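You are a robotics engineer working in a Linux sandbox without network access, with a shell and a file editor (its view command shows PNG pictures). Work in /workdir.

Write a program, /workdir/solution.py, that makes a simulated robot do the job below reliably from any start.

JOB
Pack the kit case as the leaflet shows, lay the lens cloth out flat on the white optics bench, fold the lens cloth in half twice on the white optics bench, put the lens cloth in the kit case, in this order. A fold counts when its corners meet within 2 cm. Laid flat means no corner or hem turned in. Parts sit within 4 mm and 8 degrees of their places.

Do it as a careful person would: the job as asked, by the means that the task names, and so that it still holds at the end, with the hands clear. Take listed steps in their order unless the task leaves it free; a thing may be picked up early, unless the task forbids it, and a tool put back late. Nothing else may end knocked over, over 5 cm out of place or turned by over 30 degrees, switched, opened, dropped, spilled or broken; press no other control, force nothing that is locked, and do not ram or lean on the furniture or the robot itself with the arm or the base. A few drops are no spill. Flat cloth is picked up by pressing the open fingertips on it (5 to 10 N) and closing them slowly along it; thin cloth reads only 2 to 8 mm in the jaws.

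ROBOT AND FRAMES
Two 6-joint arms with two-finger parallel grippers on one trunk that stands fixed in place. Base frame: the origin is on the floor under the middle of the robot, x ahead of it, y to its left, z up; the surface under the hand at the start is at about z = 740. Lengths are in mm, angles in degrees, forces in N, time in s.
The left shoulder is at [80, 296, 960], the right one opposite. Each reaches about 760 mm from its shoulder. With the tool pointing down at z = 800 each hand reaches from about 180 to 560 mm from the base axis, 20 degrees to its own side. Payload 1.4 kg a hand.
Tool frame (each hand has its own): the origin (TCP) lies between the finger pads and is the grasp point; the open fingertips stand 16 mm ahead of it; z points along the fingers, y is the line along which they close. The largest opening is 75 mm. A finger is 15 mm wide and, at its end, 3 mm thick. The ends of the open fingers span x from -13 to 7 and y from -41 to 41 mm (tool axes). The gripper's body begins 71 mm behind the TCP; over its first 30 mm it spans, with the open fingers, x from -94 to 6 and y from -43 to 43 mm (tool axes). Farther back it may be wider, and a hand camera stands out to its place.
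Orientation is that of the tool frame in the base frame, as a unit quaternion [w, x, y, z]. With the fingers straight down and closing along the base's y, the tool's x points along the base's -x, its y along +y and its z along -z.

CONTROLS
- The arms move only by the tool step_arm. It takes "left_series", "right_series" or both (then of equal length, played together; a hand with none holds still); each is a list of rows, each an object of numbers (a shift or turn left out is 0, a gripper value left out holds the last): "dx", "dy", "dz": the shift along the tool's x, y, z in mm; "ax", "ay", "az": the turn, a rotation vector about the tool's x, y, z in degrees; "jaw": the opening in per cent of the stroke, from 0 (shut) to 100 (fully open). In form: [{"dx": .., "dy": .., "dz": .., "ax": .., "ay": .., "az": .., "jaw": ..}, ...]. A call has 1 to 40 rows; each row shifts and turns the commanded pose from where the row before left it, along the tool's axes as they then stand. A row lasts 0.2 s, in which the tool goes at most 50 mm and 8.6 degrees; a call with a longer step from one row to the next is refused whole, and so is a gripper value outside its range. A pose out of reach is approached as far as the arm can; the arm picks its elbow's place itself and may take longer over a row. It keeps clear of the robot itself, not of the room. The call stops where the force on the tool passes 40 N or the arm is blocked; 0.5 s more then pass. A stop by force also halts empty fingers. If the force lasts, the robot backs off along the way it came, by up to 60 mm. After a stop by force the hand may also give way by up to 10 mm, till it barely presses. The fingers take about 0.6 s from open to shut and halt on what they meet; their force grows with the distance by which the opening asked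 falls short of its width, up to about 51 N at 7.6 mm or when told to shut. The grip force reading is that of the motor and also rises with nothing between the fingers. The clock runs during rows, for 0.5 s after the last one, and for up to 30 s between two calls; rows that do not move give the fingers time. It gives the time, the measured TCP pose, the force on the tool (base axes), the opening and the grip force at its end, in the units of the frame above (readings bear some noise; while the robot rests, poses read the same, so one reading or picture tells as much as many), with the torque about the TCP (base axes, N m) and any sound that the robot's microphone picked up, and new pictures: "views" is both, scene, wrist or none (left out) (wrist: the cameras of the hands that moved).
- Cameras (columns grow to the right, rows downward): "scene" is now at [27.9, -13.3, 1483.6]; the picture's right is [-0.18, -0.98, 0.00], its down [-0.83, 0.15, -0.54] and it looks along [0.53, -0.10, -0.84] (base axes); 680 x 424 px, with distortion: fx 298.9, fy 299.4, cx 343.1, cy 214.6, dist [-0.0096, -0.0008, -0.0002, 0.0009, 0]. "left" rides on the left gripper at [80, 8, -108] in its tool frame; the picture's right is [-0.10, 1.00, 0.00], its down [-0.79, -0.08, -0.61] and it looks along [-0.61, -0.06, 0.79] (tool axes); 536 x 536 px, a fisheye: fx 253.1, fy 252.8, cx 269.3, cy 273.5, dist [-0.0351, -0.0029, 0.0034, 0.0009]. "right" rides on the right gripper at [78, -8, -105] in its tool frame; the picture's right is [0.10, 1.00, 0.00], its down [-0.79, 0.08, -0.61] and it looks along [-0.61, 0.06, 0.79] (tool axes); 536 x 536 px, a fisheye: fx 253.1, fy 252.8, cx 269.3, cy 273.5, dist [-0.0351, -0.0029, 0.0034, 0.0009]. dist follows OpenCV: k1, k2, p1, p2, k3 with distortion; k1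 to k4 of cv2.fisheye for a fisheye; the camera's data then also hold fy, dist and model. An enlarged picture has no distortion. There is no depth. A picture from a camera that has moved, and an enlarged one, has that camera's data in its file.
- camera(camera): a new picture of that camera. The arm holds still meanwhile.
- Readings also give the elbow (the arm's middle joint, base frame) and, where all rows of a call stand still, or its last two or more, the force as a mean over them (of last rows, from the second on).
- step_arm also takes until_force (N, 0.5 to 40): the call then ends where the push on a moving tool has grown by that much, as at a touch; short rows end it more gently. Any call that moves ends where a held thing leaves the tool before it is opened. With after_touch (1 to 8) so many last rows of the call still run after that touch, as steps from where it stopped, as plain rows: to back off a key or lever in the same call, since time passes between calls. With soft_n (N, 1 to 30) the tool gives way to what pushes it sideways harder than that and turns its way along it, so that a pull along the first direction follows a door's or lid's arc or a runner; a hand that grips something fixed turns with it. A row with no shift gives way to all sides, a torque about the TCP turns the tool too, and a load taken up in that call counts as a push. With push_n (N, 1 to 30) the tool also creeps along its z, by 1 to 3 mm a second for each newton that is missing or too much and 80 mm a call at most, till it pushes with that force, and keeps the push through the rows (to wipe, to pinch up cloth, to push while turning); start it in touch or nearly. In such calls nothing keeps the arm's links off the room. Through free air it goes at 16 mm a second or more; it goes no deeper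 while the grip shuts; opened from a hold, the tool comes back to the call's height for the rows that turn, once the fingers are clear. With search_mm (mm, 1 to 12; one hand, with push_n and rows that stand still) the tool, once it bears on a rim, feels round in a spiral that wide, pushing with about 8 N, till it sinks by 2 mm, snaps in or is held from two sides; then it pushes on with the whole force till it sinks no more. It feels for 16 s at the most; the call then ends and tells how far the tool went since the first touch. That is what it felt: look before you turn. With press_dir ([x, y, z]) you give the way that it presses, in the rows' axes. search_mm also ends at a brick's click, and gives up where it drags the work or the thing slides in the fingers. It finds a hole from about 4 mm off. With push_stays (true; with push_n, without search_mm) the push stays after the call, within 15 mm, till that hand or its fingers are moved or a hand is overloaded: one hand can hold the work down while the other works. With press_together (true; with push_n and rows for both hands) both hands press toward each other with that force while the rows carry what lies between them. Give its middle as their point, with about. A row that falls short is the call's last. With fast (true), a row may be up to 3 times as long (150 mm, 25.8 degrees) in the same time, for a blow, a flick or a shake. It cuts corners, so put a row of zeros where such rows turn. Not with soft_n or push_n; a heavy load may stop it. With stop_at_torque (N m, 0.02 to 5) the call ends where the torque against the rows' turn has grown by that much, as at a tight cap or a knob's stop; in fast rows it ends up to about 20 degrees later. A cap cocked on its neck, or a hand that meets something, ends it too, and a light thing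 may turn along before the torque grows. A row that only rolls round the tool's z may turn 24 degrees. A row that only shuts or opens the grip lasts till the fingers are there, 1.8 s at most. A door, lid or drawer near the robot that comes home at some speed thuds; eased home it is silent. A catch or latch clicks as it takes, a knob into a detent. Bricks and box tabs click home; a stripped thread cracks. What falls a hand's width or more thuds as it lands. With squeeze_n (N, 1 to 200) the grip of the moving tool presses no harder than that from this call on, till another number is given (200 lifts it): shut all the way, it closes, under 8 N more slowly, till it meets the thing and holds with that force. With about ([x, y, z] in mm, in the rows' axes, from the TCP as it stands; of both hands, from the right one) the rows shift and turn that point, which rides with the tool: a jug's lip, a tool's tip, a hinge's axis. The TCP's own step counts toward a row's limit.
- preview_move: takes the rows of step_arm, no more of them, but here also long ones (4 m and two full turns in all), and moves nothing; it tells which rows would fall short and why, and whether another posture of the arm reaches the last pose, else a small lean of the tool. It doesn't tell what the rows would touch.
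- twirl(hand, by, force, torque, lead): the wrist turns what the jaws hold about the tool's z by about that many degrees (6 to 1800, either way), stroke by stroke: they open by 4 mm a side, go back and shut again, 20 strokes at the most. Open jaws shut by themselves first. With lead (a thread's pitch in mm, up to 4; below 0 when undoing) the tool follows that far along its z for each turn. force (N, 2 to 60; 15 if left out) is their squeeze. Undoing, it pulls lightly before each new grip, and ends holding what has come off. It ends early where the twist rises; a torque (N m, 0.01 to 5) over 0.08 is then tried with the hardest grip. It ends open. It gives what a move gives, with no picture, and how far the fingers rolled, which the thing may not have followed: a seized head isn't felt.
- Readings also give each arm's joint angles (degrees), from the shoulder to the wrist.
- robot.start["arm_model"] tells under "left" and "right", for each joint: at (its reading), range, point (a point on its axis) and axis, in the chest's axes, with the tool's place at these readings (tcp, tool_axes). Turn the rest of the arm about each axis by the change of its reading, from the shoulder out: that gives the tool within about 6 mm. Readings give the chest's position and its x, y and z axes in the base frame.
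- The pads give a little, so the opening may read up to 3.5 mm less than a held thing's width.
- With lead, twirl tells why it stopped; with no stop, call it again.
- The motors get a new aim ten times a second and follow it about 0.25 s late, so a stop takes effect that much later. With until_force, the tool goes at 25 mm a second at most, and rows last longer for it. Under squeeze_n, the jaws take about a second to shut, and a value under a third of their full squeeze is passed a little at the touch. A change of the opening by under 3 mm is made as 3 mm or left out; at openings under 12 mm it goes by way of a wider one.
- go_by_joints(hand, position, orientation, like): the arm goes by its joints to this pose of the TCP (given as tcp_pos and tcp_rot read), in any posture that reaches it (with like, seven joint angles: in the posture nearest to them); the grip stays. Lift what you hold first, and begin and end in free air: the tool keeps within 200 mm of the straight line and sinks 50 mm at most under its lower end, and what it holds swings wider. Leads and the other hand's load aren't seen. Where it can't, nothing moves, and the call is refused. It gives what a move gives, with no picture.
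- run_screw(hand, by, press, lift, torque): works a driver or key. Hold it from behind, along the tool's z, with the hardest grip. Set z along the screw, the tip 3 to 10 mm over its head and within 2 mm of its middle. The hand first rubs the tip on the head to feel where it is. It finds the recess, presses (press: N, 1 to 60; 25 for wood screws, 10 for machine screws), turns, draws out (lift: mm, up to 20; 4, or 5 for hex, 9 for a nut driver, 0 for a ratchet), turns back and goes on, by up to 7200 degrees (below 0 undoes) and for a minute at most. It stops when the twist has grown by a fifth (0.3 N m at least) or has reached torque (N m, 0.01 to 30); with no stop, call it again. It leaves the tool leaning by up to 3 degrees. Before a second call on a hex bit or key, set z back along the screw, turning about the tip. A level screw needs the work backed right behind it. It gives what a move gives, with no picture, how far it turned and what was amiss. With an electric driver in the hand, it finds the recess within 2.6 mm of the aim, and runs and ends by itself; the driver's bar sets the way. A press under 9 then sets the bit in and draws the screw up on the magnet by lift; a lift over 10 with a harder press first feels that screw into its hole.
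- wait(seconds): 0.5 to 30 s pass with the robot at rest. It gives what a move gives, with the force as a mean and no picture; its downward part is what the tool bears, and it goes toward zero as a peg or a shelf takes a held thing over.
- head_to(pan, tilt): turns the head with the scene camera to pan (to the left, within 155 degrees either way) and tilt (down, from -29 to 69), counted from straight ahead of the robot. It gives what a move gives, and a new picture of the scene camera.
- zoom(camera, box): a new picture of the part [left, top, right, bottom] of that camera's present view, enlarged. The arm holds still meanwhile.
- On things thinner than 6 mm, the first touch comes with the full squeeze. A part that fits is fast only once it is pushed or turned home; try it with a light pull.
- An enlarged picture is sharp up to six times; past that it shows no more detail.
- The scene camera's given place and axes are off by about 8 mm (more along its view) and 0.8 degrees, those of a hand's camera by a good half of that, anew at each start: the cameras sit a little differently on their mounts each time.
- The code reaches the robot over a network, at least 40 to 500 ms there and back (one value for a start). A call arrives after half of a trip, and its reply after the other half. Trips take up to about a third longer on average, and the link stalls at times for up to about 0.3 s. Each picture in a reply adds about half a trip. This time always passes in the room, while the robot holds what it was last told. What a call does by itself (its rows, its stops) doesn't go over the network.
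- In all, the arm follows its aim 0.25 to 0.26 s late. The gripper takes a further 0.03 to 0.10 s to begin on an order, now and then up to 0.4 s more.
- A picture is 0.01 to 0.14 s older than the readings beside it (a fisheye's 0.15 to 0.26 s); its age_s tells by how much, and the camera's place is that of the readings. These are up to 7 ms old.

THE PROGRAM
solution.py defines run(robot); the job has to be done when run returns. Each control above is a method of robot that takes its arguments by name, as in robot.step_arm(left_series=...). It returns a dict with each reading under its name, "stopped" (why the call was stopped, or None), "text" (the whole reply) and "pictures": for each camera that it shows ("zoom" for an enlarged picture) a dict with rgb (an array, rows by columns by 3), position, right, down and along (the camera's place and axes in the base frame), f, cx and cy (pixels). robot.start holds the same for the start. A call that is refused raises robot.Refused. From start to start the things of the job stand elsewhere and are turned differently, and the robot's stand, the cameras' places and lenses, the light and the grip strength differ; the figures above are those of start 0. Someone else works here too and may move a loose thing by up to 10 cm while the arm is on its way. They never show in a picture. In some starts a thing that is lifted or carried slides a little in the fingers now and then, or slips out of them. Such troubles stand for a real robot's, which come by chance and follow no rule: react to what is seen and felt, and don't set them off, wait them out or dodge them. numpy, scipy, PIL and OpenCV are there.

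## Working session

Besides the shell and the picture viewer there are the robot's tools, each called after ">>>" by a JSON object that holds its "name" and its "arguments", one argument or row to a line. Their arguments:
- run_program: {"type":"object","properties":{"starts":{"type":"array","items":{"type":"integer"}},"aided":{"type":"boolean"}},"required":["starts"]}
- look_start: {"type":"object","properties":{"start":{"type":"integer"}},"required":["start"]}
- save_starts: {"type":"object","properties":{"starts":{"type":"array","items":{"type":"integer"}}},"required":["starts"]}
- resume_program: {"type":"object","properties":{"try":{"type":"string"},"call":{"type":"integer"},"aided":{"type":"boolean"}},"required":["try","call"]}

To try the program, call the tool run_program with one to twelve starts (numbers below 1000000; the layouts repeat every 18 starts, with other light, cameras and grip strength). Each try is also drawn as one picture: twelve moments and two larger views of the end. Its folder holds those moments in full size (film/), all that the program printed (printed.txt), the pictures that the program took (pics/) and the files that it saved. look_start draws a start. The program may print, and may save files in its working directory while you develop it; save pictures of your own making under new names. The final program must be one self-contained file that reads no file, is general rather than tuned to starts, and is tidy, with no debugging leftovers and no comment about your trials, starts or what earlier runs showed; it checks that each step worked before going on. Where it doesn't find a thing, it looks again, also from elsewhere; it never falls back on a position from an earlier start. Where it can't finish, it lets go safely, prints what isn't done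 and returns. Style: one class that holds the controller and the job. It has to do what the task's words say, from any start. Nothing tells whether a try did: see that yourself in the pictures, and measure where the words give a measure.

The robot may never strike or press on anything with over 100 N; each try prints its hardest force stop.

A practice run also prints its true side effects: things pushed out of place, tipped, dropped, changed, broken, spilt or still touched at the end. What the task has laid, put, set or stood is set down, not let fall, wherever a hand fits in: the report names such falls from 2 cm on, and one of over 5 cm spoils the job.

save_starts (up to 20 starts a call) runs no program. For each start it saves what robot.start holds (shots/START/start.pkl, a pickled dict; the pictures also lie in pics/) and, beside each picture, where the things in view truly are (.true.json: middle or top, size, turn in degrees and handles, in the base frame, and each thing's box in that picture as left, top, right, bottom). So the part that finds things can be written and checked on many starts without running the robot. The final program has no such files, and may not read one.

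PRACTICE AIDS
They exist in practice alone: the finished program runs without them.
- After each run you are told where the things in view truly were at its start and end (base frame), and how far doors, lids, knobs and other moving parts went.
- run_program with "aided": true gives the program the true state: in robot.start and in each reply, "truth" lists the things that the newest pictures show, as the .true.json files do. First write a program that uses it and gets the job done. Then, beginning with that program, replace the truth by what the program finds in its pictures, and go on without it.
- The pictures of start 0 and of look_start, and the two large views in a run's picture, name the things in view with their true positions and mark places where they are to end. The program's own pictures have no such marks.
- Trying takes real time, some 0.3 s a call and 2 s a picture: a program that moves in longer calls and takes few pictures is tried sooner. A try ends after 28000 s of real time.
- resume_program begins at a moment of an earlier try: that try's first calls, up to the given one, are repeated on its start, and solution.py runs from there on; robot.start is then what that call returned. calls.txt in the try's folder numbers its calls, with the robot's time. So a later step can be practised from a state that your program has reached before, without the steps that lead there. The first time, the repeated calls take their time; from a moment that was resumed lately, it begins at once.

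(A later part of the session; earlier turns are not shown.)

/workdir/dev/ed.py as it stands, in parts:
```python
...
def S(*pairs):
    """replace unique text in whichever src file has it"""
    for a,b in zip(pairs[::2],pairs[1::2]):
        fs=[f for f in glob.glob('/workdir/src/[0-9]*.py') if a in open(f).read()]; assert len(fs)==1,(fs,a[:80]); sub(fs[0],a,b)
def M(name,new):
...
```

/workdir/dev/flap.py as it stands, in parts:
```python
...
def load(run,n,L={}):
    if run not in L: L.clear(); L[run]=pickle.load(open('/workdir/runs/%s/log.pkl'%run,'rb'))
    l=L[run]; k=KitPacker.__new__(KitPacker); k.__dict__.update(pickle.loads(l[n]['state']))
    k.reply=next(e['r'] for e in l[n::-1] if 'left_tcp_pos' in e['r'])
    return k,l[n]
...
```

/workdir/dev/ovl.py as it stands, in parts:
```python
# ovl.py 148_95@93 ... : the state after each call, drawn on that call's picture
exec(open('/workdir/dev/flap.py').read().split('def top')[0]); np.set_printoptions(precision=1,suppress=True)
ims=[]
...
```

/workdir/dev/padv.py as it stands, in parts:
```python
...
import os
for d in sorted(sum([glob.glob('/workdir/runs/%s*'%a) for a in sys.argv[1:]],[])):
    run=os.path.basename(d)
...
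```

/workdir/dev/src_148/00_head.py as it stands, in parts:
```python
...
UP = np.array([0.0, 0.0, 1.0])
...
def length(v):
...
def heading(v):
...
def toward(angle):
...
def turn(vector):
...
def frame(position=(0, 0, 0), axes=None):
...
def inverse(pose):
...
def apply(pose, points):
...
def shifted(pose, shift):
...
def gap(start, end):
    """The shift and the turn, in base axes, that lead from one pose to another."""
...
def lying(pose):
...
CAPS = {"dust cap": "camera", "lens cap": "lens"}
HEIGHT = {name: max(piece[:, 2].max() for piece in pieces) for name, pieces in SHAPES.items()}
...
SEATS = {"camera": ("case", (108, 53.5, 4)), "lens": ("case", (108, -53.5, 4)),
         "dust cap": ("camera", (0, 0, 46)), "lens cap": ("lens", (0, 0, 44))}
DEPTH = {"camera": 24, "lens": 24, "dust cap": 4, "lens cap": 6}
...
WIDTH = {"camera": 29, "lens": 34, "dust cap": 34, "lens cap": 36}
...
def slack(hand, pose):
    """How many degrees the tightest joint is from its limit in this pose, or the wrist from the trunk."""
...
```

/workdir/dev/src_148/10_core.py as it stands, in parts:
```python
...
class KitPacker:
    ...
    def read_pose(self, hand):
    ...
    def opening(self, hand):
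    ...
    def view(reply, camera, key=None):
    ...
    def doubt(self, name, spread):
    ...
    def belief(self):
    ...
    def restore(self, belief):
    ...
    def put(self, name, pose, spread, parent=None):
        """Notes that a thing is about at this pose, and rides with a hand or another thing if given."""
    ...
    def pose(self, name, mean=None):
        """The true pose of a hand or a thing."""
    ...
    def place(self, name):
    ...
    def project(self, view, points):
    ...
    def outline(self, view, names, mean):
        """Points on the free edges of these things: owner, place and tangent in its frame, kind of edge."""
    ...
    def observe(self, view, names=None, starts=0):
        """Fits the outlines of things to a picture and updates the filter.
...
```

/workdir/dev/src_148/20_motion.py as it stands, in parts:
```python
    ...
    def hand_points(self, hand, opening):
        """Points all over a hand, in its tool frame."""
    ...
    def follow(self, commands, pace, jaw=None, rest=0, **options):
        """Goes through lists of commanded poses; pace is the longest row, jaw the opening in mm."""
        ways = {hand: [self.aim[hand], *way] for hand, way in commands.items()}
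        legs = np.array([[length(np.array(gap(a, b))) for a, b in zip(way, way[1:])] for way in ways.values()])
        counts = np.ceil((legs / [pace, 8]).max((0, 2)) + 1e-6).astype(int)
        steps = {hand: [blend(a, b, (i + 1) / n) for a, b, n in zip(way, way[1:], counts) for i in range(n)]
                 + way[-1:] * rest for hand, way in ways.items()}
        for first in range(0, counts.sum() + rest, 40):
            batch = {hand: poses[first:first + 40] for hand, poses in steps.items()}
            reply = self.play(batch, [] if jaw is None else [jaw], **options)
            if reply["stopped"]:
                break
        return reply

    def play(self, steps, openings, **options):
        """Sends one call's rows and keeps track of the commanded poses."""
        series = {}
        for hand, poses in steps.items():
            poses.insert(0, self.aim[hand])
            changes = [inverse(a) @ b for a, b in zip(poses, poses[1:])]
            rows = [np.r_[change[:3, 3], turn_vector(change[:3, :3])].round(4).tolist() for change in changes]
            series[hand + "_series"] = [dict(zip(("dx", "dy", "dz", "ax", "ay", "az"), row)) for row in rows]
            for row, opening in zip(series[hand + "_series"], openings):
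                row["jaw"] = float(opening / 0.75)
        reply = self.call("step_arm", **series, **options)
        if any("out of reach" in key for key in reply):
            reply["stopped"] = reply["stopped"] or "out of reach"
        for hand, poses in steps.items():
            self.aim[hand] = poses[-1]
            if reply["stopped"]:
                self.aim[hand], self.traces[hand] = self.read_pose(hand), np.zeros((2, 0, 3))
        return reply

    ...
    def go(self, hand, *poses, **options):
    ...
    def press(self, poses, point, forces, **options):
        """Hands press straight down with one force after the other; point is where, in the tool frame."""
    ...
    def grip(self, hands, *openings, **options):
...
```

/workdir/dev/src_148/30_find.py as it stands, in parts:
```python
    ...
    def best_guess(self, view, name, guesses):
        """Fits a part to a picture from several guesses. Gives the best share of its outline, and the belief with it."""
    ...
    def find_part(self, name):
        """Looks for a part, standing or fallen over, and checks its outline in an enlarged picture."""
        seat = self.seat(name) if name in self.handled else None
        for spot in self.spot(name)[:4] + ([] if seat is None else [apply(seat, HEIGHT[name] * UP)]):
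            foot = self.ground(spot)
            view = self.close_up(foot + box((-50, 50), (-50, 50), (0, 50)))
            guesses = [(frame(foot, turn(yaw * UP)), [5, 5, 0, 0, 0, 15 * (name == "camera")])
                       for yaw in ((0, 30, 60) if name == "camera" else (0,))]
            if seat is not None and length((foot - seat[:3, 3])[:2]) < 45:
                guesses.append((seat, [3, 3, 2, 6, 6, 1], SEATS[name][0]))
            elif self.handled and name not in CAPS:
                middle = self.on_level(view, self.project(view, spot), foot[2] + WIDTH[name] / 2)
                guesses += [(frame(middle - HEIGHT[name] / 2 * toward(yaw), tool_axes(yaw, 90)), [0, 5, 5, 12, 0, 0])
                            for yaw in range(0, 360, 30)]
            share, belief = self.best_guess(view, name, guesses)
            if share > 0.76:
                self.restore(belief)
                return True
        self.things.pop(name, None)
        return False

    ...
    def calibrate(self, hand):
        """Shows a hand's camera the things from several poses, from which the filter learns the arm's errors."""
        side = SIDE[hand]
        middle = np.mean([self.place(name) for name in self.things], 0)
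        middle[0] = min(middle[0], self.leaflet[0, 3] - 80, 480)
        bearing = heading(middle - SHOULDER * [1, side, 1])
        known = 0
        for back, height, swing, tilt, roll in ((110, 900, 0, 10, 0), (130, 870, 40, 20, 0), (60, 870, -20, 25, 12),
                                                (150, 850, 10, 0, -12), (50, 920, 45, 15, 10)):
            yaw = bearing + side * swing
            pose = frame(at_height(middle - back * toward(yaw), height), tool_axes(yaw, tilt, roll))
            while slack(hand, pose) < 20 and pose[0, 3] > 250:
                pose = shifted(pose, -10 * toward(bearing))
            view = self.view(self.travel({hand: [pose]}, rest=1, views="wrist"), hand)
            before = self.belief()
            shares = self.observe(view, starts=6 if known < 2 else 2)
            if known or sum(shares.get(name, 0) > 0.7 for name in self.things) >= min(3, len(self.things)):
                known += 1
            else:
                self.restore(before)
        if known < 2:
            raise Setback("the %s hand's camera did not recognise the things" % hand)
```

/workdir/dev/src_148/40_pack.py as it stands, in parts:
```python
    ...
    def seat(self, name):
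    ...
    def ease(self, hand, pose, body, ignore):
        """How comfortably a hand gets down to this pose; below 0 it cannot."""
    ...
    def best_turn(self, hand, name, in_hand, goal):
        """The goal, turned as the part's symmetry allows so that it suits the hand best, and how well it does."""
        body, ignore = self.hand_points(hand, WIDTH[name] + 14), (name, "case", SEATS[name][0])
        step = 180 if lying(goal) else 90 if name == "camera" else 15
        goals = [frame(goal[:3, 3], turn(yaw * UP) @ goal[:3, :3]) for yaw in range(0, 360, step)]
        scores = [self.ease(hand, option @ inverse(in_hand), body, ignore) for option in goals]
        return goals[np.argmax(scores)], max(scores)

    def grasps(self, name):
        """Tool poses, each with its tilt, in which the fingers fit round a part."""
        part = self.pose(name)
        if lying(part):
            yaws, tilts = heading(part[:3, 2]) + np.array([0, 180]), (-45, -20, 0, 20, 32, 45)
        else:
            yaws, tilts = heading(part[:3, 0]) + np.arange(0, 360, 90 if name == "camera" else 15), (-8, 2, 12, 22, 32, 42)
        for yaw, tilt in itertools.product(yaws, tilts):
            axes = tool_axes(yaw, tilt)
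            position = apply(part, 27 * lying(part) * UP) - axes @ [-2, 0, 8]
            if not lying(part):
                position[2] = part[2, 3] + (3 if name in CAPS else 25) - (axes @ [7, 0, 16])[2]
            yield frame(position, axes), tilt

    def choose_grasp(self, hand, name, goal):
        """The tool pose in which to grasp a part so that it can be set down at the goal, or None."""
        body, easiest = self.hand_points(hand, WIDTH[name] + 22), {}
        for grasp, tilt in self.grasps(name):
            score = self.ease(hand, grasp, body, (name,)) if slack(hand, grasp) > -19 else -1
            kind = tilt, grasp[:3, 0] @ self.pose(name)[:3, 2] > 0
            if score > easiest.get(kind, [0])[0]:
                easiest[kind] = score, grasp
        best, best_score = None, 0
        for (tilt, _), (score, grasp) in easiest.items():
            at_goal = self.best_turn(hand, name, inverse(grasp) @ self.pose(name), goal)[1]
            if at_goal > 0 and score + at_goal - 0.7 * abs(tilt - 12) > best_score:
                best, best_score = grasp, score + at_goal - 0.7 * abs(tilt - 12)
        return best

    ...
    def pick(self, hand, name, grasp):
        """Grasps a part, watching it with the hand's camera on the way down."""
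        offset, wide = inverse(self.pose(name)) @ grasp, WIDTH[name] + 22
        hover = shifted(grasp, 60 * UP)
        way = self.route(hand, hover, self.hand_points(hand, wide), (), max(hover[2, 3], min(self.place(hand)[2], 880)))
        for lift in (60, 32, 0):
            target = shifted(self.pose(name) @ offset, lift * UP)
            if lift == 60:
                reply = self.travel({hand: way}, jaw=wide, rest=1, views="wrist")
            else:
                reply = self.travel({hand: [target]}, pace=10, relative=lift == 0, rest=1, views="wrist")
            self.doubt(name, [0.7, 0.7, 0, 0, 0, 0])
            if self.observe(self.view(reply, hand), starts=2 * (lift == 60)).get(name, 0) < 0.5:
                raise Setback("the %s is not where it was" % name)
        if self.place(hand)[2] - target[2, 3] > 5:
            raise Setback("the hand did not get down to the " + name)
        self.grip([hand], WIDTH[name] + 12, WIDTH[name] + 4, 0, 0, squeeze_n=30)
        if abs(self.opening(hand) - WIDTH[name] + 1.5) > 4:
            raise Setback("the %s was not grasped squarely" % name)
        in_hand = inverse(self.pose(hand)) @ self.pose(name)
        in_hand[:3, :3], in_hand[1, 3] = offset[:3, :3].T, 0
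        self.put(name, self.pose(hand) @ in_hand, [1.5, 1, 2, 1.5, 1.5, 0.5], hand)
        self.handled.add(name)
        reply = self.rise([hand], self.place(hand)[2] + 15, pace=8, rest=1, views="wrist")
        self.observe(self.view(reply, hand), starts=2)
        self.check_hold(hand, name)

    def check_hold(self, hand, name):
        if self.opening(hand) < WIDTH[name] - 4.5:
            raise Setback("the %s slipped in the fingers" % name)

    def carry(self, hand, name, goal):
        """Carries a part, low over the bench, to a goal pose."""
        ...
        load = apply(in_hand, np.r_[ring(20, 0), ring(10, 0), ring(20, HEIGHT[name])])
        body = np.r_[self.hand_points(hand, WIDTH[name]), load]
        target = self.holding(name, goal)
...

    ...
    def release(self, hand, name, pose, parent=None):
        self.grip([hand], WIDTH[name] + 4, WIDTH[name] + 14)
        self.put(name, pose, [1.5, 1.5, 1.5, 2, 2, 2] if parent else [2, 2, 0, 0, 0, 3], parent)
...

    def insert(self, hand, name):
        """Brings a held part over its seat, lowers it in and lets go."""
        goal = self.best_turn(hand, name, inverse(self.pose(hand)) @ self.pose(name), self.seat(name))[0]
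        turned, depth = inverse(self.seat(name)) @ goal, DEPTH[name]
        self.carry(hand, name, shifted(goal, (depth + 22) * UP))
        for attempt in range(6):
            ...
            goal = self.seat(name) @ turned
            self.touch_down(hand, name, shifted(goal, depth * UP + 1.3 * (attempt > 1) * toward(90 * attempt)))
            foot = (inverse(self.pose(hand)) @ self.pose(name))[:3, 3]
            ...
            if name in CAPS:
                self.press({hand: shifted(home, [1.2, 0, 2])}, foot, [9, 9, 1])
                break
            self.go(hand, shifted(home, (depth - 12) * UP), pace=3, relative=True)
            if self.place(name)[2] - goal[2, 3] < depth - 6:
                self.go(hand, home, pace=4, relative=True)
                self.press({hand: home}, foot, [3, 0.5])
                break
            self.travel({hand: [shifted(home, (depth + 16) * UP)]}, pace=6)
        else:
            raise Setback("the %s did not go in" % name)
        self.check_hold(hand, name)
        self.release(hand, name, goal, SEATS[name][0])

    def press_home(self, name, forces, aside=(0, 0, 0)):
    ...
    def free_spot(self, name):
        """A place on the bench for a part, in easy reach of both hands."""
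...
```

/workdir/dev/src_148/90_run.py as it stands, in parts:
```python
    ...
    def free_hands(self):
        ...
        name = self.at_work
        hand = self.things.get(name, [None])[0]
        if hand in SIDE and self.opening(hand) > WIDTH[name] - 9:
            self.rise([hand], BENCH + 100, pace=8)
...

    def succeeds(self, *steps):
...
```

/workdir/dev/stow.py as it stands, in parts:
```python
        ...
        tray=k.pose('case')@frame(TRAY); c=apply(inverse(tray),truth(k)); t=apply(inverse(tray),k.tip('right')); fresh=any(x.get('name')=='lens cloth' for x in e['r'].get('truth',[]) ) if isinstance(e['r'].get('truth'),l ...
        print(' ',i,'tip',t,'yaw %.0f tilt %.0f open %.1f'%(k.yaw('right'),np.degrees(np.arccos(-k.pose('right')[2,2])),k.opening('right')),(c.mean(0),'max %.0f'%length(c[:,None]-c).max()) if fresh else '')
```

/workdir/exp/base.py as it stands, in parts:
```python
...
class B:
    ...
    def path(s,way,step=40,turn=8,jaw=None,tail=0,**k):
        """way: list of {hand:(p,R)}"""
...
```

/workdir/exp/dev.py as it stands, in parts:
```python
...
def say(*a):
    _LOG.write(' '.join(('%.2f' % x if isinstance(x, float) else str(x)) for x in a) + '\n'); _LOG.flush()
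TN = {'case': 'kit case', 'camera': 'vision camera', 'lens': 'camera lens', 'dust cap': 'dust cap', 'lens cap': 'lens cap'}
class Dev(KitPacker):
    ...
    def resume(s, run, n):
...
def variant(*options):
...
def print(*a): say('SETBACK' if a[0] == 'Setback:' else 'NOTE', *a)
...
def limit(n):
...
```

View /workdir/dev/m.png

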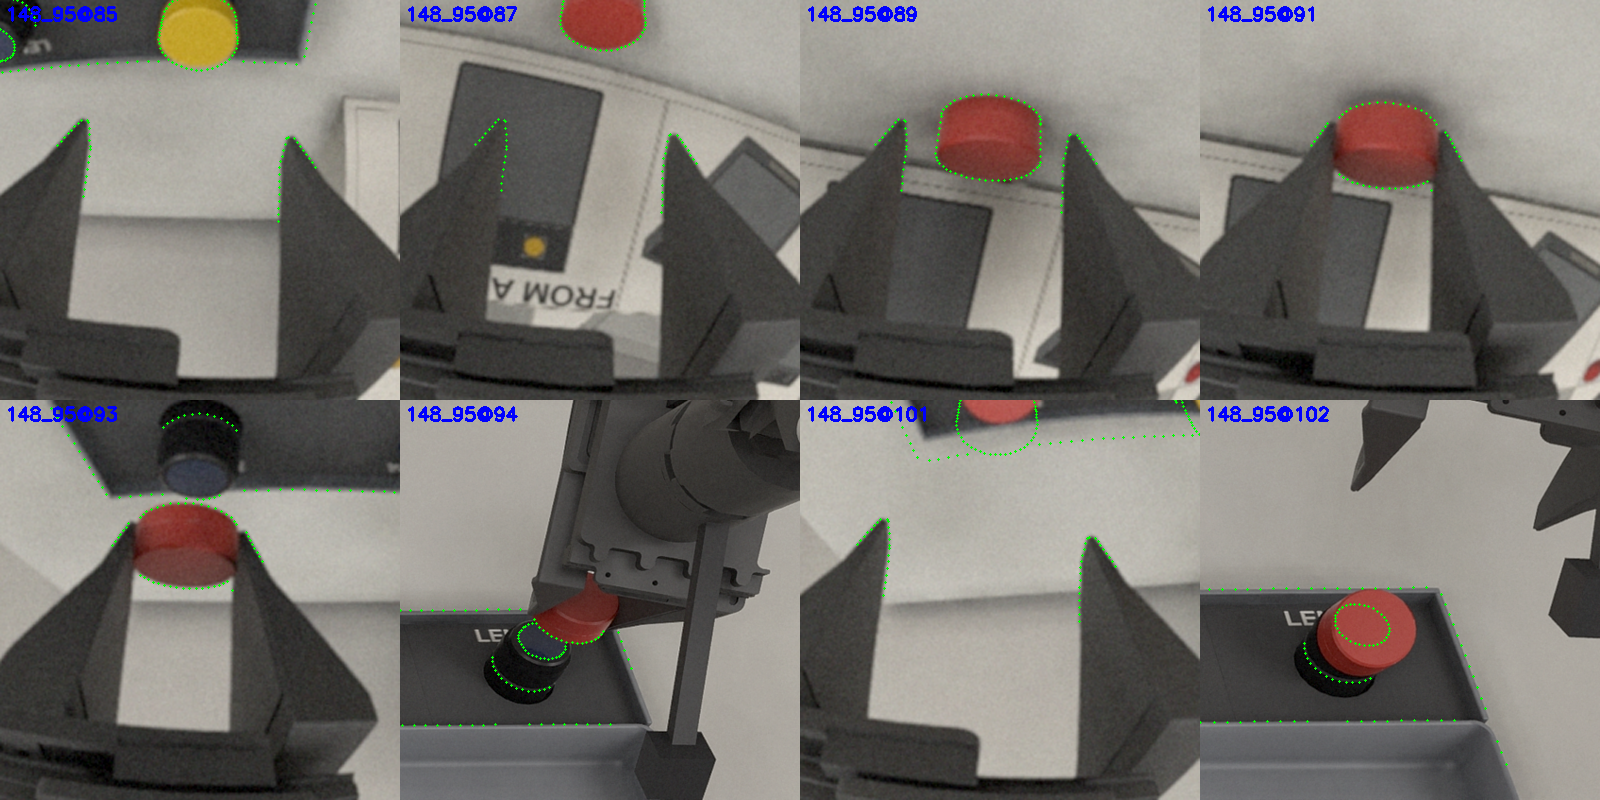

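```bash
cd /workdir && cat > /tmp/a.py <<'E'
exec(open('/workdir/dev/flap.py').read().split('def top')[0]); np.set_printoptions(precision=1,suppress=True)
for n in (85,93,101,132,202):
    k,e=load('148_start95',n); v=k.view(e['r'],'right'); a=k.pose('right'); k.doubt('right zero',[0,0,0,3,1,1]); z=k.mean[k.slots['right zero']].copy()
    print(n,{a:round(b,2) for a,b in k.observe(v,starts=8).items()},k.mean[k.slots['right zero']]-z,np.r_[gap(a,k.pose('right'))],e['r']['pictures']['right'].get('age_s'),e['r']['right_joint angles'])
E
python3 /tmp/a.py
cat > dev/caps.py <<'E'
exec(open('/workdir/dev/flap.py').read().split('def top')[0]); np.set_printoptions(precision=1,suppress=True)
import os
rows=[]
for d in sorted(sum([glob.glob('/workdir/runs/%s*'%a) for a in sys.argv[1:]],[])):
    run=os.path.basename(d); l=pickle.load(open(d+'/log.pkl','rb')); prev=None; hist=[]
    for i,e in enumerate(l[:170]):
        if 'state' not in e or e['name']!='step_arm': continue
        k=KitPacker.__new__(KitPacker); k.__dict__.update(pickle.loads(e['state'])); k.reply=e['r']; name=k.at_work
        if name in CAPS and name in k.things:
            par=k.things[name][0]; T=k.T[name]; B=k.T[{'camera':'vision camera','lens':'camera lens'}[CAPS[name]]]
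            hist.append((k.place(name)-k.seat(name)[:3,3],np.subtract(T['centre'],B['centre'])[:2]))
            if prev=='right' and par==CAPS[name]: rows.append((run[:3]+'_'+run[9:],i,name[0],round(np.degrees(np.arccos(-k.pose('right')[2,2]))),hist[-3][0],hist[-2][0],hist[-2][1],hist[-1][1],T.get('tilt',0),name in k.clicked))
            prev=par
pickle.dump(rows,open('/tmp/caps.pkl','wb'))
for c in 'dl':
    R=[r for r in rows if r[2]==c]; A=np.array([np.r_[r[4],r[5],r[6]] for r in R]); print(c,len(R),'clicked',sum(r[-1] for r in R),'mean',A.mean(0),'sd',A.std(0))
    for r in R:
        if r[8]>4 or length(r[5][:2])>2.2 or length(r[7])>2: print('  ',*r)
E
python3 dev/caps.py 140 141 144 147 148
```

```text
85 {'case': 0.95, 'camera': 0.89, 'lens': 0.73, 'dust cap': 1.0, 'lens cap': 1.0, 'right': 1.0} [ 0. -0.  0. -0. -0.  0.] [ 0.3  0.3  0.2 -0.1 -0.  -0. ] 0.193 [-6.8, 48.8, 0.0, 60.3, 53.3, 89.5, 6.0]
d 56 clicked 10 mean [ 0.1  0.   6.3  0.   0.4  2.3 -0.6 -0.3] sd [0.4 0.5 1.2 1.2 0.9 1.1 1.1 0.8]
   140_40 82 d 22 [ 0.5 -0.6  8.4] [-3.4  0.2  4.2] [-4. -3.] [-4. -2.] 8 False
   140_41 74 d 32 [0.3 0.5 6.9] [2.6 1.  3.8] [-1.  0.] [-8. 34.] 0 False
   140_49 67 d 12 [-0.   0.4  6.1] [-2.5  0.5  2. ] [-3.  1.] [-3.  0.] 8 False
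   141_49 76 d 13 [-0.2  0.5  5.8] [-2.3  1.   2.6] [-3.  0.] [-4.  0.] 8 False
   144_54 79 d 41 [ 0.1 -0.4  6.9] [-1.9 -2.   3. ] [-2. -2.] [-3. -3.] 8 False
   144_55 73 d 30 [-0.4  0.6  4.1] [1.3 1.9 1.5] [1. 0.] [0. 0.] 0 False
   144_67 93 d 12 [-0.2  0.3  6.2] [-1.7  1.8  3.6] [-3.  1.] [-2.  1.] 6 False
   147_88 74 d 32 [-0.1 -0.1  6.2] [2.3 1.4 4.2] [-1.  0.] [ 0. -1.] 0 False
   148_95 75 d 33 [ 0.6 -0.3  8.3] [2.1 1.3 3.2] [-1. -1.] [0. 0.] 0 False
l 54 clicked 19 mean [ 0.1 -0.   8.9 -0.4  0.9  2.6 -1.   0.1] sd [0.5 0.4 1.4 1.1 1.  2.1 1.3 0.6]
   140_43 91 l 33 [ 0.5  0.1 10.3] [-1.2  1.9  4.8] [-3.  1.] [1. 0.] 0 False
   141_37 123 l 42 [ 0.7  0.3 12.7] [-1.1  2.1  4. ] [-1.  1.] [ 0. -1.] 0 False
   141_38 100 l 33 [-0.7 -0.5 10.4] [-1.6  1.7  5.3] [-3.  0.] [-1.  0.] 0 False
   144_57 99 l 24 [0.1 0.2 7.6] [1.1 2.2 0.6] [0. 0.] [0. 0.] 0 True
   144_65 119 l 22 [-0.1 -0.1 10.7] [-0.7  2.2  5.1] [-2.  0.] [0. 0.] 0 False
   144_67 119 l 22 [-0.4 -0.5  8.5] [-0.8  2.4  4.9] [-3.  1.] [0. 1.] 0 False
   144_71 93 l 23 [0.3 0.7 6.6] [1.4 1.9 2. ] [0. 0.] [0. 0.] 0 False
   147_76 95 l 32 [-0.1  0.5  9. ] [-1.6  3.   4.8] [-4.  1.] [-4.  1.] 9 False
   147_82 99 l 42 [-0.1 -0.5  8.5] [-1.   2.9  0.8] [-1.  1.] [0. 0.] 0 True
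   147_87 100 l 22 [0.4 0.  9.6] [1.8 1.8 0.5] [0. 0.] [0. 0.] 0 True
   148_100 101 l 43 [-1.   0.3  9.4] [-1.9 -1.2  3.4] [0. 0.] [0. 0.] 0 False
   148_95 99 l 32 [ 0.1  0.4 10.8] [-3.6  0.7  4.2] [-6.  1.] [-7.  2.] 23 False
   148_98 104 l 24 [-0.3  0.1 10.2] [-2.1  3.5  5.1] [-4.  2.] [0. 0.] 0 FalseTraceback (most recent call last):
  File "/tmp/a.py", line 4, in <module>
    print(n,{a:round(b,2) for a,b in k.observe(v,starts=8).items()},k.mean[k.slots['right zero']]-z,np.r_[gap(a,k.pose('right'))],e['r']['pictures']['right'].get('age_s'),e['r']['right_joint angles'])
                                                                                                                                                                           ~~~~~~^^^^^^^^^^^^^^^^^^^^^^
KeyError: 'right_joint angles'
```

```bash
cd /workdir && sed -i "s/,e\['r'\]\['right_joint angles'\])/,k.reply['right_joint angles'])/" /tmp/a.py; python3 /tmp/a.py; grep -c "obs r" runs/14[478]*/out.txt | head -0; grep -H "obs [rl] cas[0-4]\?[0-9] " runs/14[01478]*/out.txt | cut -c6-100 | sed 's/out.txt://' | head -40
```

```text
85 {'case': 0.95, 'camera': 0.89, 'lens': 0.73, 'dust cap': 1.0, 'lens cap': 1.0, 'right': 1.0} [ 0. -0.  0. -0. -0.  0.] [ 0.3  0.3  0.2 -0.1 -0.  -0. ] 0.193 [-6.8, 48.8, 0.0, 60.3, 53.3, 89.5, 6.0]
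93 {'case': 1.0, 'camera': 0.47, 'lens': 0.27, 'dust cap': 0.98, 'lens cap': 1.0} [ 0.   0.  -0.   0.1 -0.   0.1] [-0.2 -0.3 -0.1  0.1  0.1 -0.1] 0.169 [-18.0, 44.6, 0.0, 79.5, 28.2, 88.7, 3.0]
101 {'case': 0.51, 'camera': 0.83, 'dust cap': 0.57, 'lens cap': 0.56, 'right': 1.0} [-0.   0.1 -0.1 -1.8  0.6 -0.1] [ 7.6 -1.4  3.5 -0.  -2.   0.4] 0.187 [-17.9, 56.4, 0.0, 45.0, 60.5, 89.2, 5.5]
132 {'case': 0.28, 'camera': 0.64, 'lens': 0.0, 'dust cap': 0.55, 'right': 1.0} [ 0.   0.  -0.   0.2 -1.3 -0.7] [-2.8 -4.3 -0.7 -1.3  0.7 -0.4] 0.194 [-19.8, 34.4, 0.0, 93.4, 14.3, 86.9, 2.5]
202 {'case': 0.72, 'camera': 0.73, 'lens': 0.0, 'dust cap': 0.64, 'right': 1.0} [-0.   0.   0.  -0.4 -2.   0.1] [-1.7 -6.6  1.7 -1.4  0.2 -1.4] 0.19 [-20.1, 35.7, 0.0, 91.2, 14.9, 86.9, 3.0]
140_start37/    obs l cas44 cam100 Y100 lef93 [ 13.3 -16.1  -2.9  -2.2   0.5   0.5]
140_start37/    obs l cas44 cam100 len78 Y100 R93 lef100 [ 12.2 -16.3  -0.3  -1.6   1. 
140_start37/    obs l cas44 len86 Y100 lef100 [ 0.4 -0.6 -0.1 -0.2 -0.1  0.2]
140_start37/    obs r cas44 cam80 Y96 R100 rig100 [-0.2  0.2 -0.1 -0.  -0.   0.1]
140_start37/    obs r cas45 cam88 Y97 R100 [-0.2 -0.  -0.   0.   0.  -0. ]
140_start37/    obs r cas0 cam25 Y45 R71 [ 0.1  0.1 -0.1  0.   0.   0. ]
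140_start38/    obs l cas25 cam100 len87 Y100 lef26 [-12.3  13.7  -8.3   2.8  -0.6   2.
140_start38/    obs r cas27 cam90 len84 R100 rig20 [ 2.  -1.2 -1.3 -0.1 -0.2 -0.2]
140_start38/    obs r cas23 cam85 len84 R100 rig25 [ 0.3 -0.4 -0.1  0.  -0.   0. ]
140_start38/    obs r cas20 cam84 len72 R100 rig18 [ 0.2  0.1  0.2 -0.  -0.1  0. ]
140_start38/    obs r cas20 cam95 len69 R100 [-0.5  0.1 -0.2 -0.  -0.   0. ]
140_start39/    obs l cas38 cam100 len79 Y98 R100 lef100 [ 6.8  3.8 -2.4 -0.9  1.3  1.2
140_start39/    obs l cas48 cam100 len79 Y100 R100 lef100 [-0.5  0.3 -1.5  0.2  0.1 -0.
140_start40/    obs l cas46 cam100 R90 lef97 [ 0.8  0.1  0.2  0.1 -0.   0.1]
140_start40/    obs r cas46 cam92 len86 Y100 R100 rig93 [ 0.2  0.4  0.9 -0.3 -0.2  0.3]
140_start40/    obs r cas45 len82 Y91 R100 cam100 rig83 [ 0.9  0.4 -1.1 -0.   0.1  0.1]
140_start40/    obs r cas41 len85 Y100 R100 cam100 rig100 [ 0.9 -0.9 -0.7 -0.1  0.  -0.
140_start41/    obs l cas28 len88 Y100 cam98 lef100 [ 6.9  7.7 -4.   2.4  1.3 -0.3]
140_start41/    obs r cas9 len4 R15 cam6 rig85 [ 0.  0. -0. -0. -0.  0.]
140_start41/    obs r cas44 Y92 R98 rig86 [ 0.  -0.3  0.3  0.  -0.  -0.1]
140_start42/    obs l cas0 cam100 len91 Y100 lef100 [ 2.6 -2.9 -4.9  0.5  2.9 -1. ]
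140_start42/    obs l cas49 cam100 len86 Y100 R100 lef84 [ 1.1 -0.  -1.2  0.6  0.3 -0.2
140_start42/    obs r cas0 Y83 R29 [-0. -0.  0.  0. -0. -0.]
140_start43/    obs l cas0 cam93 Y100 R100 lef100 [ 2.9 -1.1 -0.4  0.1 -0.1  0. ]
140_start45/    obs l cas0 cam86 Y100 lef100 [ 0.6 -0.4 -0.2 -0.1 -0.  -0. ]
140_start45/    obs r cas0 len69 R100 [-0.8  0.  -0.4 -0.1 -0.   0.1]
140_start46/    obs r cas33 cam98 len90 Y85 R100 rig92 [-0.6  0.2 -0.3 -0.  -0.1  0.4]
140_start46/    obs r cas49 cam100 Y100 R100 rig100 [-0.7  0.2 -0.3 -0.1 -0.   0.1]
140_start46/    obs r cas48 cam96 Y100 R100 rig88 [ 0.1 -0.3 -0.1 -0.  -0.1 -0. ]
140_start49/    obs l cas0 cam90 len78 R100 lef100 [-0.3 -1.4  0.4 -0.3 -0.  -0.2]
140_start49/    obs r cas49 cam60 Y85 R93 rig100 [-0.2 -0.3  0.2  0.  -0.  -0. ]
140_start49/    obs r cas44 cam26 len22 Y80 R100 [ 0.1  0.4 -0.3  0.   0.   0.1]
140_start52/    obs l cas0 cam92 Y100 R100 lef100 [ 1.2 -0.2 -1.3  0.2  0.   0.1]
140_start52/    obs r cas0 len83 Y81 [-0.4 -0.1 -0.1  0.  -0.   0. ]
141_start36/    obs r cas49 cam100 Y100 R100 rig100 [ 0.2 -0.9  0.1 -0.  -0.1  0. ]
141_start37/    obs l cas39 cam100 Y100 R100 lef100 [ 11.8 -14.4  -1.2  -2.3   1.1   0.
141_start37/    obs l cas48 cam100 len86 Y100 R100 lef100 [ 2.  -1.7  0.2  1.  -0.7  0.
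141_start37/    obs l cas46 len93 Y100 lef100 [ 0.4 -0.8 -0.7 -0.3 -0.   0.1]
141_start37/    obs r cas35 len97 R41 cam72 [ 0.  0.  0. -0. -0.  0.]
141_start37/    obs r cas48 Y90 R100 cam80 rig100 [-0.1  0.5  0.2 -0.  -0.1  0.1]
```

```bash
cd /workdir && grep -n "op 70" runs/148_start95/out.txt | head -5 | cut -c1-100; grep -B3 -A3 "cas9 len4" runs/140_start41/out.txt | cut -c1-120; cat > /tmp/a.py <<'E'
exec(open('/workdir/dev/flap.py').read().split('def top')[0]); np.set_printoptions(precision=1,suppress=True)
import re
ns=[int(l.split()[0]) for l in open('/workdir/runs/148_start95/out.txt') if 'op 70' in l and '-46' in l][:2]+[132]; print(ns); ims=[]
for n in ns:
    k,e=load('148_start95',n); v=k.view(e['r'],'right'); names=list(k.things); o,P,_,_=k.outline(v,names,k.mean); px=np.array([k.project(v,apply(k.pose(names[i]),p)) for i,p in zip(o,P)])
    im=v['rgb'][...,::-1].copy()
    for p in px: cv2.circle(im,tuple(p.round().astype(int).tolist()),1,(0,255,0),-1)
    ims.append(im[:360]); print(n,e['r']['right_tcp_pos'],e['r']['right_joint angles'],v['position'],v['along'],[ (a,np.round(list(b.values()),1)) for a,b in enumerate(e['args']['right_series'])][-3:])
cv2.imwrite('/workdir/dev/m.png',np.hstack(ims))
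E
python3 /tmp/a.py
```

```text
97:61 t138/255 r [ 576.7 -466.6  878.5] yaw -18 tilt 23 F [ 3 -1  1] op 70.0    
132:85 t190/344 r [ 575.4 -361.8  873.5] yaw -7 tilt 22 F [0 0 0] op 70.0    
157:101 t227/394 r [ 577.9 -467.1  880.3] yaw -17 tilt 22 F [ 4 -2  1] op 70.4    
162:103 t233/401 r [ 249.7 -515.1  974.6] yaw -30 tilt 9 F [0 0 0] op 70.4    
60 t119/209 r [ 547.2 -463.4  836.4] yaw -15 tilt 33 F [0 0 0] op 47.7    
61 t120/212 r [ 557.2 -465.7  877.6] yaw -18 tilt 22 F [ 2 -1  1] op 69.7    
62 zoom {'camera': 'scene', 'box': [461, 147, 564, 211]}
    obs r cas9 len4 R15 cam6 rig85 [ 0.  0. -0. -0. -0.  0.]
    obs s cas100 len78 cam88 
NOTE Done: packing the lens
63 t128/222 r [414.3 -91.4 822.6] yaw 30 tilt 32 F [-1  0  0] op 56.3    
[61, 101, 132]
61 [560.8, -454.3, 872.8] [-17.8, 55.8, 0.0, 46.4, 59.6, 89.4, 5.8] [ 455.1 -420.3  949.9] [ 0.8 -0.2 -0.6] [(0, array([-12.4,   0.9, -16. ,   1.6,   6.8,   1.3,  93.3])), (1, array([-10.4,   0.7, -17.4,   1.6,   6.8,   1.3])), (2, array([0., 0., 0., 0., 0., 0.]))]
101 [561.5, -454.8, 874.5] [-17.9, 56.4, 0.0, 45.0, 60.5, 89.2, 5.5] [ 455.8 -421.4  951.6] [ 0.8 -0.2 -0.6] [(0, array([-8.7,  0.8, -4. ,  0.8,  4.9,  1.5, 93.3])), (1, array([-8.3,  1. , -4.8,  0.8,  4.9,  1.5])), (2, array([0., 0., 0., 0., 0., 0.]))]
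132 [545.3, -463.3, 858.9] [-19.8, 34.4, 0.0, 93.4, 14.3, 86.9, 2.5] [ 420.3 -428.   893.7] [ 0.9 -0.3 -0.2] [(16, array([-15.8,  10.3,  12.6,  -0.8,  -2.4,  -1. ])), (17, array([ 7.2, -0.7,  9.2,  0. , -0. , -0. ])), (18, array([0., 0., 0., 0., 0., 0.]))]
```

View /workdir/dev/m.png

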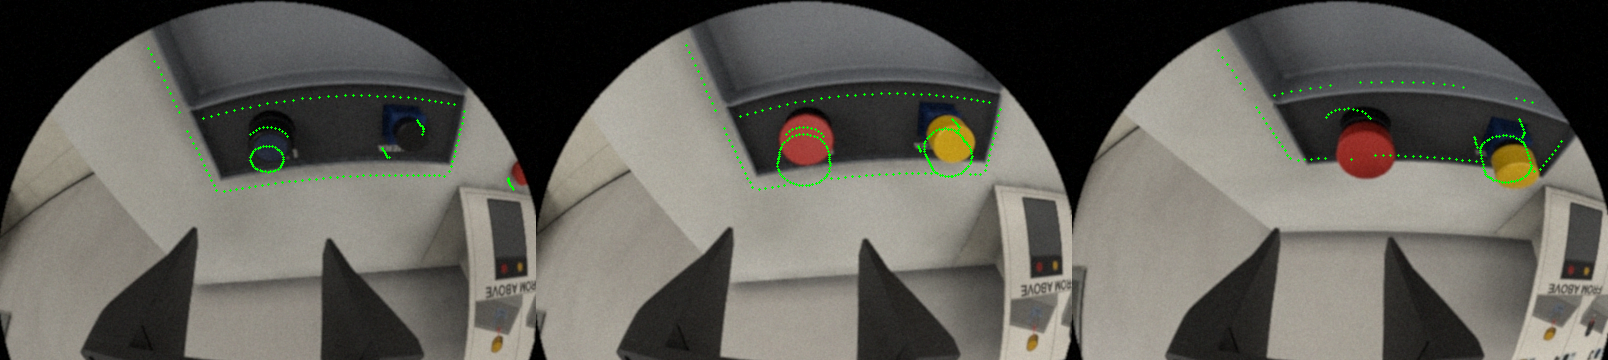

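```bash
cd /workdir && python3 - <<'E'
import sys,glob,re; sys.path.insert(0,'dev')
from ed import *
for f in glob.glob('src/[0-9]*.py'):
    s=open(f).read(); t=s.replace('rest=1, views="wrist"','views="wrist"')
    if s!=t: open(f,'w').write(t)
S('''        ways = {hand: [self.aim[hand], *way] for hand, way in commands.items()}
''','''        ways = {hand: [self.aim[hand], *way] for hand, way in commands.items()}
        rest += 3 * ("views" in options)  # A picture is older than its readings, so the arm has to settle first.
''',
'''        body, ignore = self.hand_points(hand, WIDTH[name] + 14), (name, "case", SEATS[name][0])
''','''        body, ignore = self.hand_points(hand, girth(name, in_hand) + 14), (name, "case", SEATS[name][0])
''',
'heading(part[:3, 2]) + np.array([0, 180]), (-45','heading(part[:3, 2]) + np.arange(0, 360, 90), (-45',
'position = apply(part, 27 * lying(part) * UP) - axes @ [-2, 0, 8]','position = apply(part, 26 * lying(part) * UP) - axes @ [-2, 0, 8]',
'''        body, easiest = self.hand_points(hand, WIDTH[name] + 22), {}
        for grasp, tilt in self.grasps(name):
            score = self.ease(hand, grasp, body, (name,)) if slack(hand, grasp) > -19 else -1
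            kind = tilt, grasp[:3, 0] @ self.pose(name)[:3, 2] > 0
''','''        easiest = {}
        for grasp, tilt in self.grasps(name):
            if slack(hand, grasp) < -19:
                continue
            in_hand = inverse(grasp) @ self.pose(name)
            score = self.ease(hand, grasp, self.hand_points(hand, girth(name, in_hand) + 22), (name,))
            kind = tilt, round(in_hand[0, 2])
''',
'''        offset, wide = inverse(self.pose(name)) @ grasp, WIDTH[name] + 22
        hover = shifted(grasp, 60 * UP)
''','''        offset, hover = inverse(self.pose(name)) @ grasp, shifted(grasp, 60 * UP)
        self.girth = girth(name, inverse(offset))
        wide = self.girth + 22
''',
'self.grip([hand], WIDTH[name] + 12, WIDTH[name] + 4, 0, 0, squeeze_n=30)','self.grip([hand], self.girth + 12, self.girth + 4, 0, 0, squeeze_n=30)',
'if abs(self.opening(hand) - WIDTH[name] + 1.5) > 4:','if abs(self.opening(hand) - self.girth + 1.5) > 4:',
'in_hand[:3, :3], in_hand[1, 3] = offset[:3, :3].T, 0','in_hand[:3, :3], in_hand[1, 3] = offset[:3, :3].T, -HEIGHT[name] / 2 * offset[2, 1]',
'if self.opening(hand) < WIDTH[name] - 4.5:','if self.opening(hand) < self.girth - 4.5:',
'body = np.r_[self.hand_points(hand, WIDTH[name]), load]','body = np.r_[self.hand_points(hand, self.girth), load]',
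'self.grip([hand], WIDTH[name] + 4, WIDTH[name] + 14)','self.grip([hand], self.girth + 4, self.girth + 14)',
'self.opening(hand) > WIDTH[name] - 9:','self.opening(hand) > self.girth - 9:',
'''        turned, depth = inverse(self.seat(name)) @ goal, DEPTH[name]
''','''        turned, depth, aside = inverse(self.seat(name)) @ goal, DEPTH[name], np.array([0.6 * (name in CAPS), 0, 0])
''',
'''shifted(goal, depth * UP + 1.3 * (attempt > 1) * toward(90 * attempt)))''','''shifted(goal, depth * UP + aside))''',
'''                self.press({hand: shifted(home, [1.2, 0, 2])}, foot, [9, 9, 1])
                break
            self.go(hand, shifted(home, (depth - 12) * UP), pace=3, relative=True)
            if self.place(name)[2] - goal[2, 3] < depth - 6:
                self.go(hand, home, pace=4, relative=True)
                self.press({hand: home}, foot, [3, 0.5])
                break
''','''                self.press({hand: shifted(home, [1.2, 0, 2])}, foot, [9, 9, 1])
                miss = (self.place(name) - goal[:3, 3] - 0.7) * [1, 1, 0]
                if name in self.clicked or length(miss) < 2.3:
                    break
                aside -= 0.7 * miss
            else:
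                self.go(hand, shifted(home, (depth - 12) * UP), pace=3, relative=True)
                if self.place(name)[2] - goal[2, 3] < depth - 6:
                    self.go(hand, home, pace=4, relative=True)
                    self.press({hand: home}, foot, [3, 0.5])
                    break
                aside = 1.3 * (attempt > 0) * toward(90 * attempt + 90)
''',
'guesses.append((seat, [3, 3, 2, 6, 6, 1], SEATS[name][0]))','guesses += [(seat, [3, 3, 2, lean, lean, 1], SEATS[name][0]) for lean in (5, 18)]')
E
grep -n -A4 "^def lying" src/00_head.py; sed -n 1,20p src/10_core.py; sed -n 38,59p src/30_find.py; cat exp/e55.py
```

```text
109:def lying(pose):
110-    return pose[2, 2] < 0.7
111-
112-
113-def ring(radius, z):
Corner = namedtuple("Corner", "tip out flaw")
Sheet = namedtuple("Sheet", "far_left near_left near_right far_right")
# The inner finger comes down on the cloth at the spot, the outer one a span from it toward the heading out.
Pinch = namedtuple("Pinch", "spot out yaw span least_tilt roll")


class Setback(Exception):
    """A step did not work out and has to be begun again."""


class KitPacker:
    def __init__(self, robot):
        self.robot = robot
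        self.reply = robot.start
        self.random = np.random.default_rng(0)
        self.mean, self.cov, self.slots = np.zeros(0), np.zeros((0, 0)), {}
        self.things, self.handled, self.clicked = {}, set(), set()
        self.leaflet = self.front_edge = self.at_work = None
        self.lays, self.folds, self.rounds, self.hems, self.spine = 0, 0, 1, [], None
        self.aim = {hand: self.read_pose(hand) for hand in SIDE}
        pixels = self.project(self.scene, points)
        like, blue, dark = (sample(coloured(self.scene, key), pixels, 0) for key in (name, "camera", "lens"))
        free = np.all([length((points - self.place(other))[..., :2]) > 28 * (other != name) for other in self.things], 0)
        like = like if name in CAPS else free & (blue | dark)
        gaudy = free & sample(self.scene["hsv"][1] > 0.3, pixels, 0) & ~like
        score = blur(like, 2.5) - 1.5 * blur(like, 10) - blur(gaudy, 10)
        peaks = (score == ndimage.maximum_filter(score, 13)) & (score > 0.12) & in_picture(self.scene, pixels)
        score += blur(blue, 5) * {"camera": 2, "lens": -1}.get(name, 0)
        spots = points[peaks][np.argsort(-score[peaks])]
        return [point for point in spots if not self.hidden(self.scene, point)]

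    def best_guess(self, view, name, guesses):
        """Fits a part to a picture from several guesses. Gives the best share of its outline, and the belief with it."""
        trials = []
        for guess in guesses:
            self.put(name, *guess)
            before = self.belief()
            trials.append((self.observe(view, [name], 3).get(name, 0), self.belief()))
            self.restore(before)
        return max(trials, key=lambda trial: trial[0])

    def find_part(self, name):
def main(k):
    run,n,g=variant(*CASES); globals().update(g); k.resume(run,n); name=k.at_work; k.handled.add(name); limit(n+110)
    k.traces={'right':np.zeros((2,0,3))}; k.aim['right']=k.read_pose('right')
    say('NOTE result',any(k.succeeds(k.free_hands,functools.partial(k.pack,name)) for _ in range(2)))
```

```bash
cd /workdir && grep -c "girth" src/*.py | tr '\n' ' ' && python3 - <<'E'
import sys; sys.path.insert(0,'dev')
from ed import *
if 'def girth' not in open('src/00_head.py').read():
    S('''def joints(hand, pose):
''','''def girth(name, in_hand):
    """How far a part holds the fingers apart, if it is at this pose in the tool frame."""
    return HEIGHT[name] if abs(in_hand[1, 2]) > 0.7 else WIDTH[name]


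def joints(hand, pose):
''','self.leaflet = self.front_edge = self.at_work = None','self.leaflet = self.front_edge = self.at_work = self.girth = None')
E
cat > /tmp/a.py <<'E'
exec(open('/workdir/dev/flap.py').read().split('def top')[0]); np.set_printoptions(precision=1,suppress=True)
import time
k,e=load('148_start101',42); name='camera'
def plan(k,name):
    spot,part=k.free_spot(name),k.pose(name); goals=[frame(spot,turn(yaw*UP)) for yaw in (40,70,10)]
    swing=k.random.uniform(190,250)-heading(part[:3,2]); goals.append(frame(spot+WIDTH[name]/2*UP,turn(swing*UP)@part[:3,:3]))
    for (i,goal),hand in itertools.product(enumerate(goals),('right','left')):
        g=k.choose_grasp(hand,name,goal)
        if g is not None:
            ih=inverse(g)@part; G=k.best_turn(hand,name,ih,goal)[0]; print(i,hand,'girth',girth(name,ih),'yaw %.0f tilt %.0f'%(heading(g[:3,1])-90,np.degrees(np.arccos(-g[2,2]))),G[:3,3],G[:3,2]); return G
t=time.time()
for _ in range(3):
    G=plan(k,name); k.put(name,G,np.zeros(6))
    if not lying(G): break
print(time.time()-t)
for n in (106,108,111,119):
    k,e=load('148_start95',n); v=k.view(e['r'],'scene','zoom'); name='lens cap'
    for lean in (5,12,18):
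        s,b=k.best_guess(v,name,[(k.seat(name),[3,3,2,lean,lean,1],'lens')]); o=k.belief(); k.restore(b); print(n,lean,round(s,2),apply(k.pose(name),8*UP)-k.seat(name)[:3,3],k.pose(name)[:3,2]*57); k.restore(o)
E
python3 /tmp/a.py
```

```text
src/00_head.py:0 src/10_core.py:0 src/20_motion.py:0 src/30_find.py:0 src/40_pack.py:9 src/50_see_cloth.py:0 src/60_cloth.py:0 src/70_spread.py:0 src/80_fold.py:0 src/90_run.py:1 Traceback (most recent call last):
  File "/tmp/a.py", line 13, in <module>
    G=plan(k,name); k.put(name,G,np.zeros(6))
  File "/tmp/a.py", line 5, in plan
    spot,part=k.free_spot(name),k.pose(name); goals=[frame(spot,turn(yaw*UP)) for yaw in (40,70,10)]
                                ~~~~~~^^^^^^
  File "<string>", line 426, in pose
KeyError: 'camera'
```

```bash
cd /workdir && sed -i "s/^t=time.time()$/k.put(name,frame(np.array([498,-106,754.5])+(k.place('case')-k.T['kit case']['centre'])*[1,1,0]-25*toward(166),tool_axes(166,90)),np.zeros(6)); t=time.time()/" /tmp/a.py && python3 /tmp/a.py
```

```text
3 right girth 50.0 yaw 76 tilt 32 [336.4  40.  754.5] [-0.7 -0.7  0. ]
1 left girth 29 yaw 48 tilt 45 [336.4  40.  740. ] [0. 0. 1.]
0.953770637512207
106 5 0.53 [-3.6 -0.4  7.1] [-4.4  2.  56.8]
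106 12 0.77 [-4.2 -0.2  7. ] [-10.2   2.7  56. ]
106 18 0.5 [-1.9 -1.3  6.8] [11.2 -4.  55.7]
108 5 0.54 [-3.6 -0.3  7.1] [-3.3  1.5 56.9]
108 12 0.54 [-3.7 -0.4  7.1] [-6.1  1.8 56.6]
108 18 0.52 [-1.7 -1.3  7. ] [ 9.6 -4.4 56. ]
111 5 0.6 [-4.  -0.3  7.2] [-6.3  2.3 56.6]
111 12 0.53 [-1.3 -1.9  7.3] [ 7.1 -7.  56.1]
111 18 0.57 [-1.3 -1.6  7.2] [ 7.5 -5.7 56.2]
119 5 0.59 [-3.4 -0.4  7.1] [-3.1  1.  56.9]
119 12 0.55 [-1.3 -1.5  7.2] [ 7.3 -5.3 56.3]
119 18 0.52 [-1.4 -1.4  7.1] [ 8.7 -4.7 56.1]
```

```bash
cd /workdir && cat > /tmp/a.py <<'E'
exec(open('/workdir/dev/flap.py').read().split('def top')[0]); np.set_printoptions(precision=1,suppress=True)
import time
for n in (106,108,111,119):
    k,e=load('148_start95',n); v=k.view(e['r'],'scene','zoom'); name='lens cap'; seat=k.seat(name); t=time.time()
    G=[(seat@frame(3*toward(a)+UP,turn(20*toward(a+90))),[3,3,2,6,6,1],'lens') for a in range(0,360,72)]
    s,b=k.best_guess(v,name,G); k.restore(b); print(n,round(s,2),apply(k.pose(name),8*UP)-k.seat(name)[:3,3],k.pose(name)[:3,2]*57,'%.1f'%(time.time()-t))
    g=k.choose_grasp('right',name,k.seat(name)); print(None if g is None else (heading(g[:3,1])-90,np.degrees(np.arccos(-g[2,2])),g[:3,3]-seat[:3,3]))
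E
python3 /tmp/a.py
```

```text
106 0.98 [-5.5  0.4  7.9] [-19.7   0.7  53.5] 1.7
(np.float64(-16.563929121640086), np.float64(42.00000000000002), array([-9.2,  2.1, 19.8]))
108 0.98 [-5.5  0.4  7.9] [-19.5   0.6  53.6] 1.5
(np.float64(-16.552351046913998), np.float64(42.00000000000002), array([-9.2,  2.1, 19.8]))
111 0.98 [-5.4  0.1  7.9] [-19.6   0.4  53.5] 1.6
(np.float64(-16.479204722919036), np.float64(42.00000000000002), array([-9.1,  1.9, 19.8]))
119 0.96 [-5.4  0.3  7.9] [-19.5   0.   53.6] 0.8
(np.float64(-16.367263696242304), np.float64(42.00000000000002), array([-9. ,  2.1, 19.7]))
```

```bash
cd /workdir && python3 - <<'E'
import sys; sys.path.insert(0,'dev')
from ed import *
S('''                guesses += [(seat, [3, 3, 2, lean, lean, 1], SEATS[name][0]) for lean in (5, 18)]
''','''                cocked = [seat @ frame(3 * toward(way) + UP, turn(20 * toward(way + 90))) for way in range(0, 360, 72)]
                guesses += [(pose, [3, 3, 2, 6, 6, 1], SEATS[name][0]) for pose in [seat] + cocked]
''')
E
cat > exp/e55.py <<'E'
CASES=[('148_start101',36,{}),('148_start95',102,{})]
def main(k):
    run,n,g=variant(*CASES); globals().update(g); k.resume(run,n); name=k.at_work; k.handled.add(name); limit(n+110); k.girth=WIDTH[name]
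    if g.get('stop',k.robot.start.get('stopped')): k.traces={'right':np.zeros((2,0,3))}; k.aim['right']=k.read_pose('right')
    say('NOTE result',any(k.succeeds(k.free_hands,functools.partial(k.pack,name)) for _ in range(2)))
E
dev/mk.sh exp/e55.py; sed -n 34,37p runs/148_start101/calls.txt | cut -c1-100
```

```text
loads; unknown: []
34 88.1 s step_arm
35 89.5 s step_arm
36 93.1 s step_arm
37 94.5 s step_arm
```

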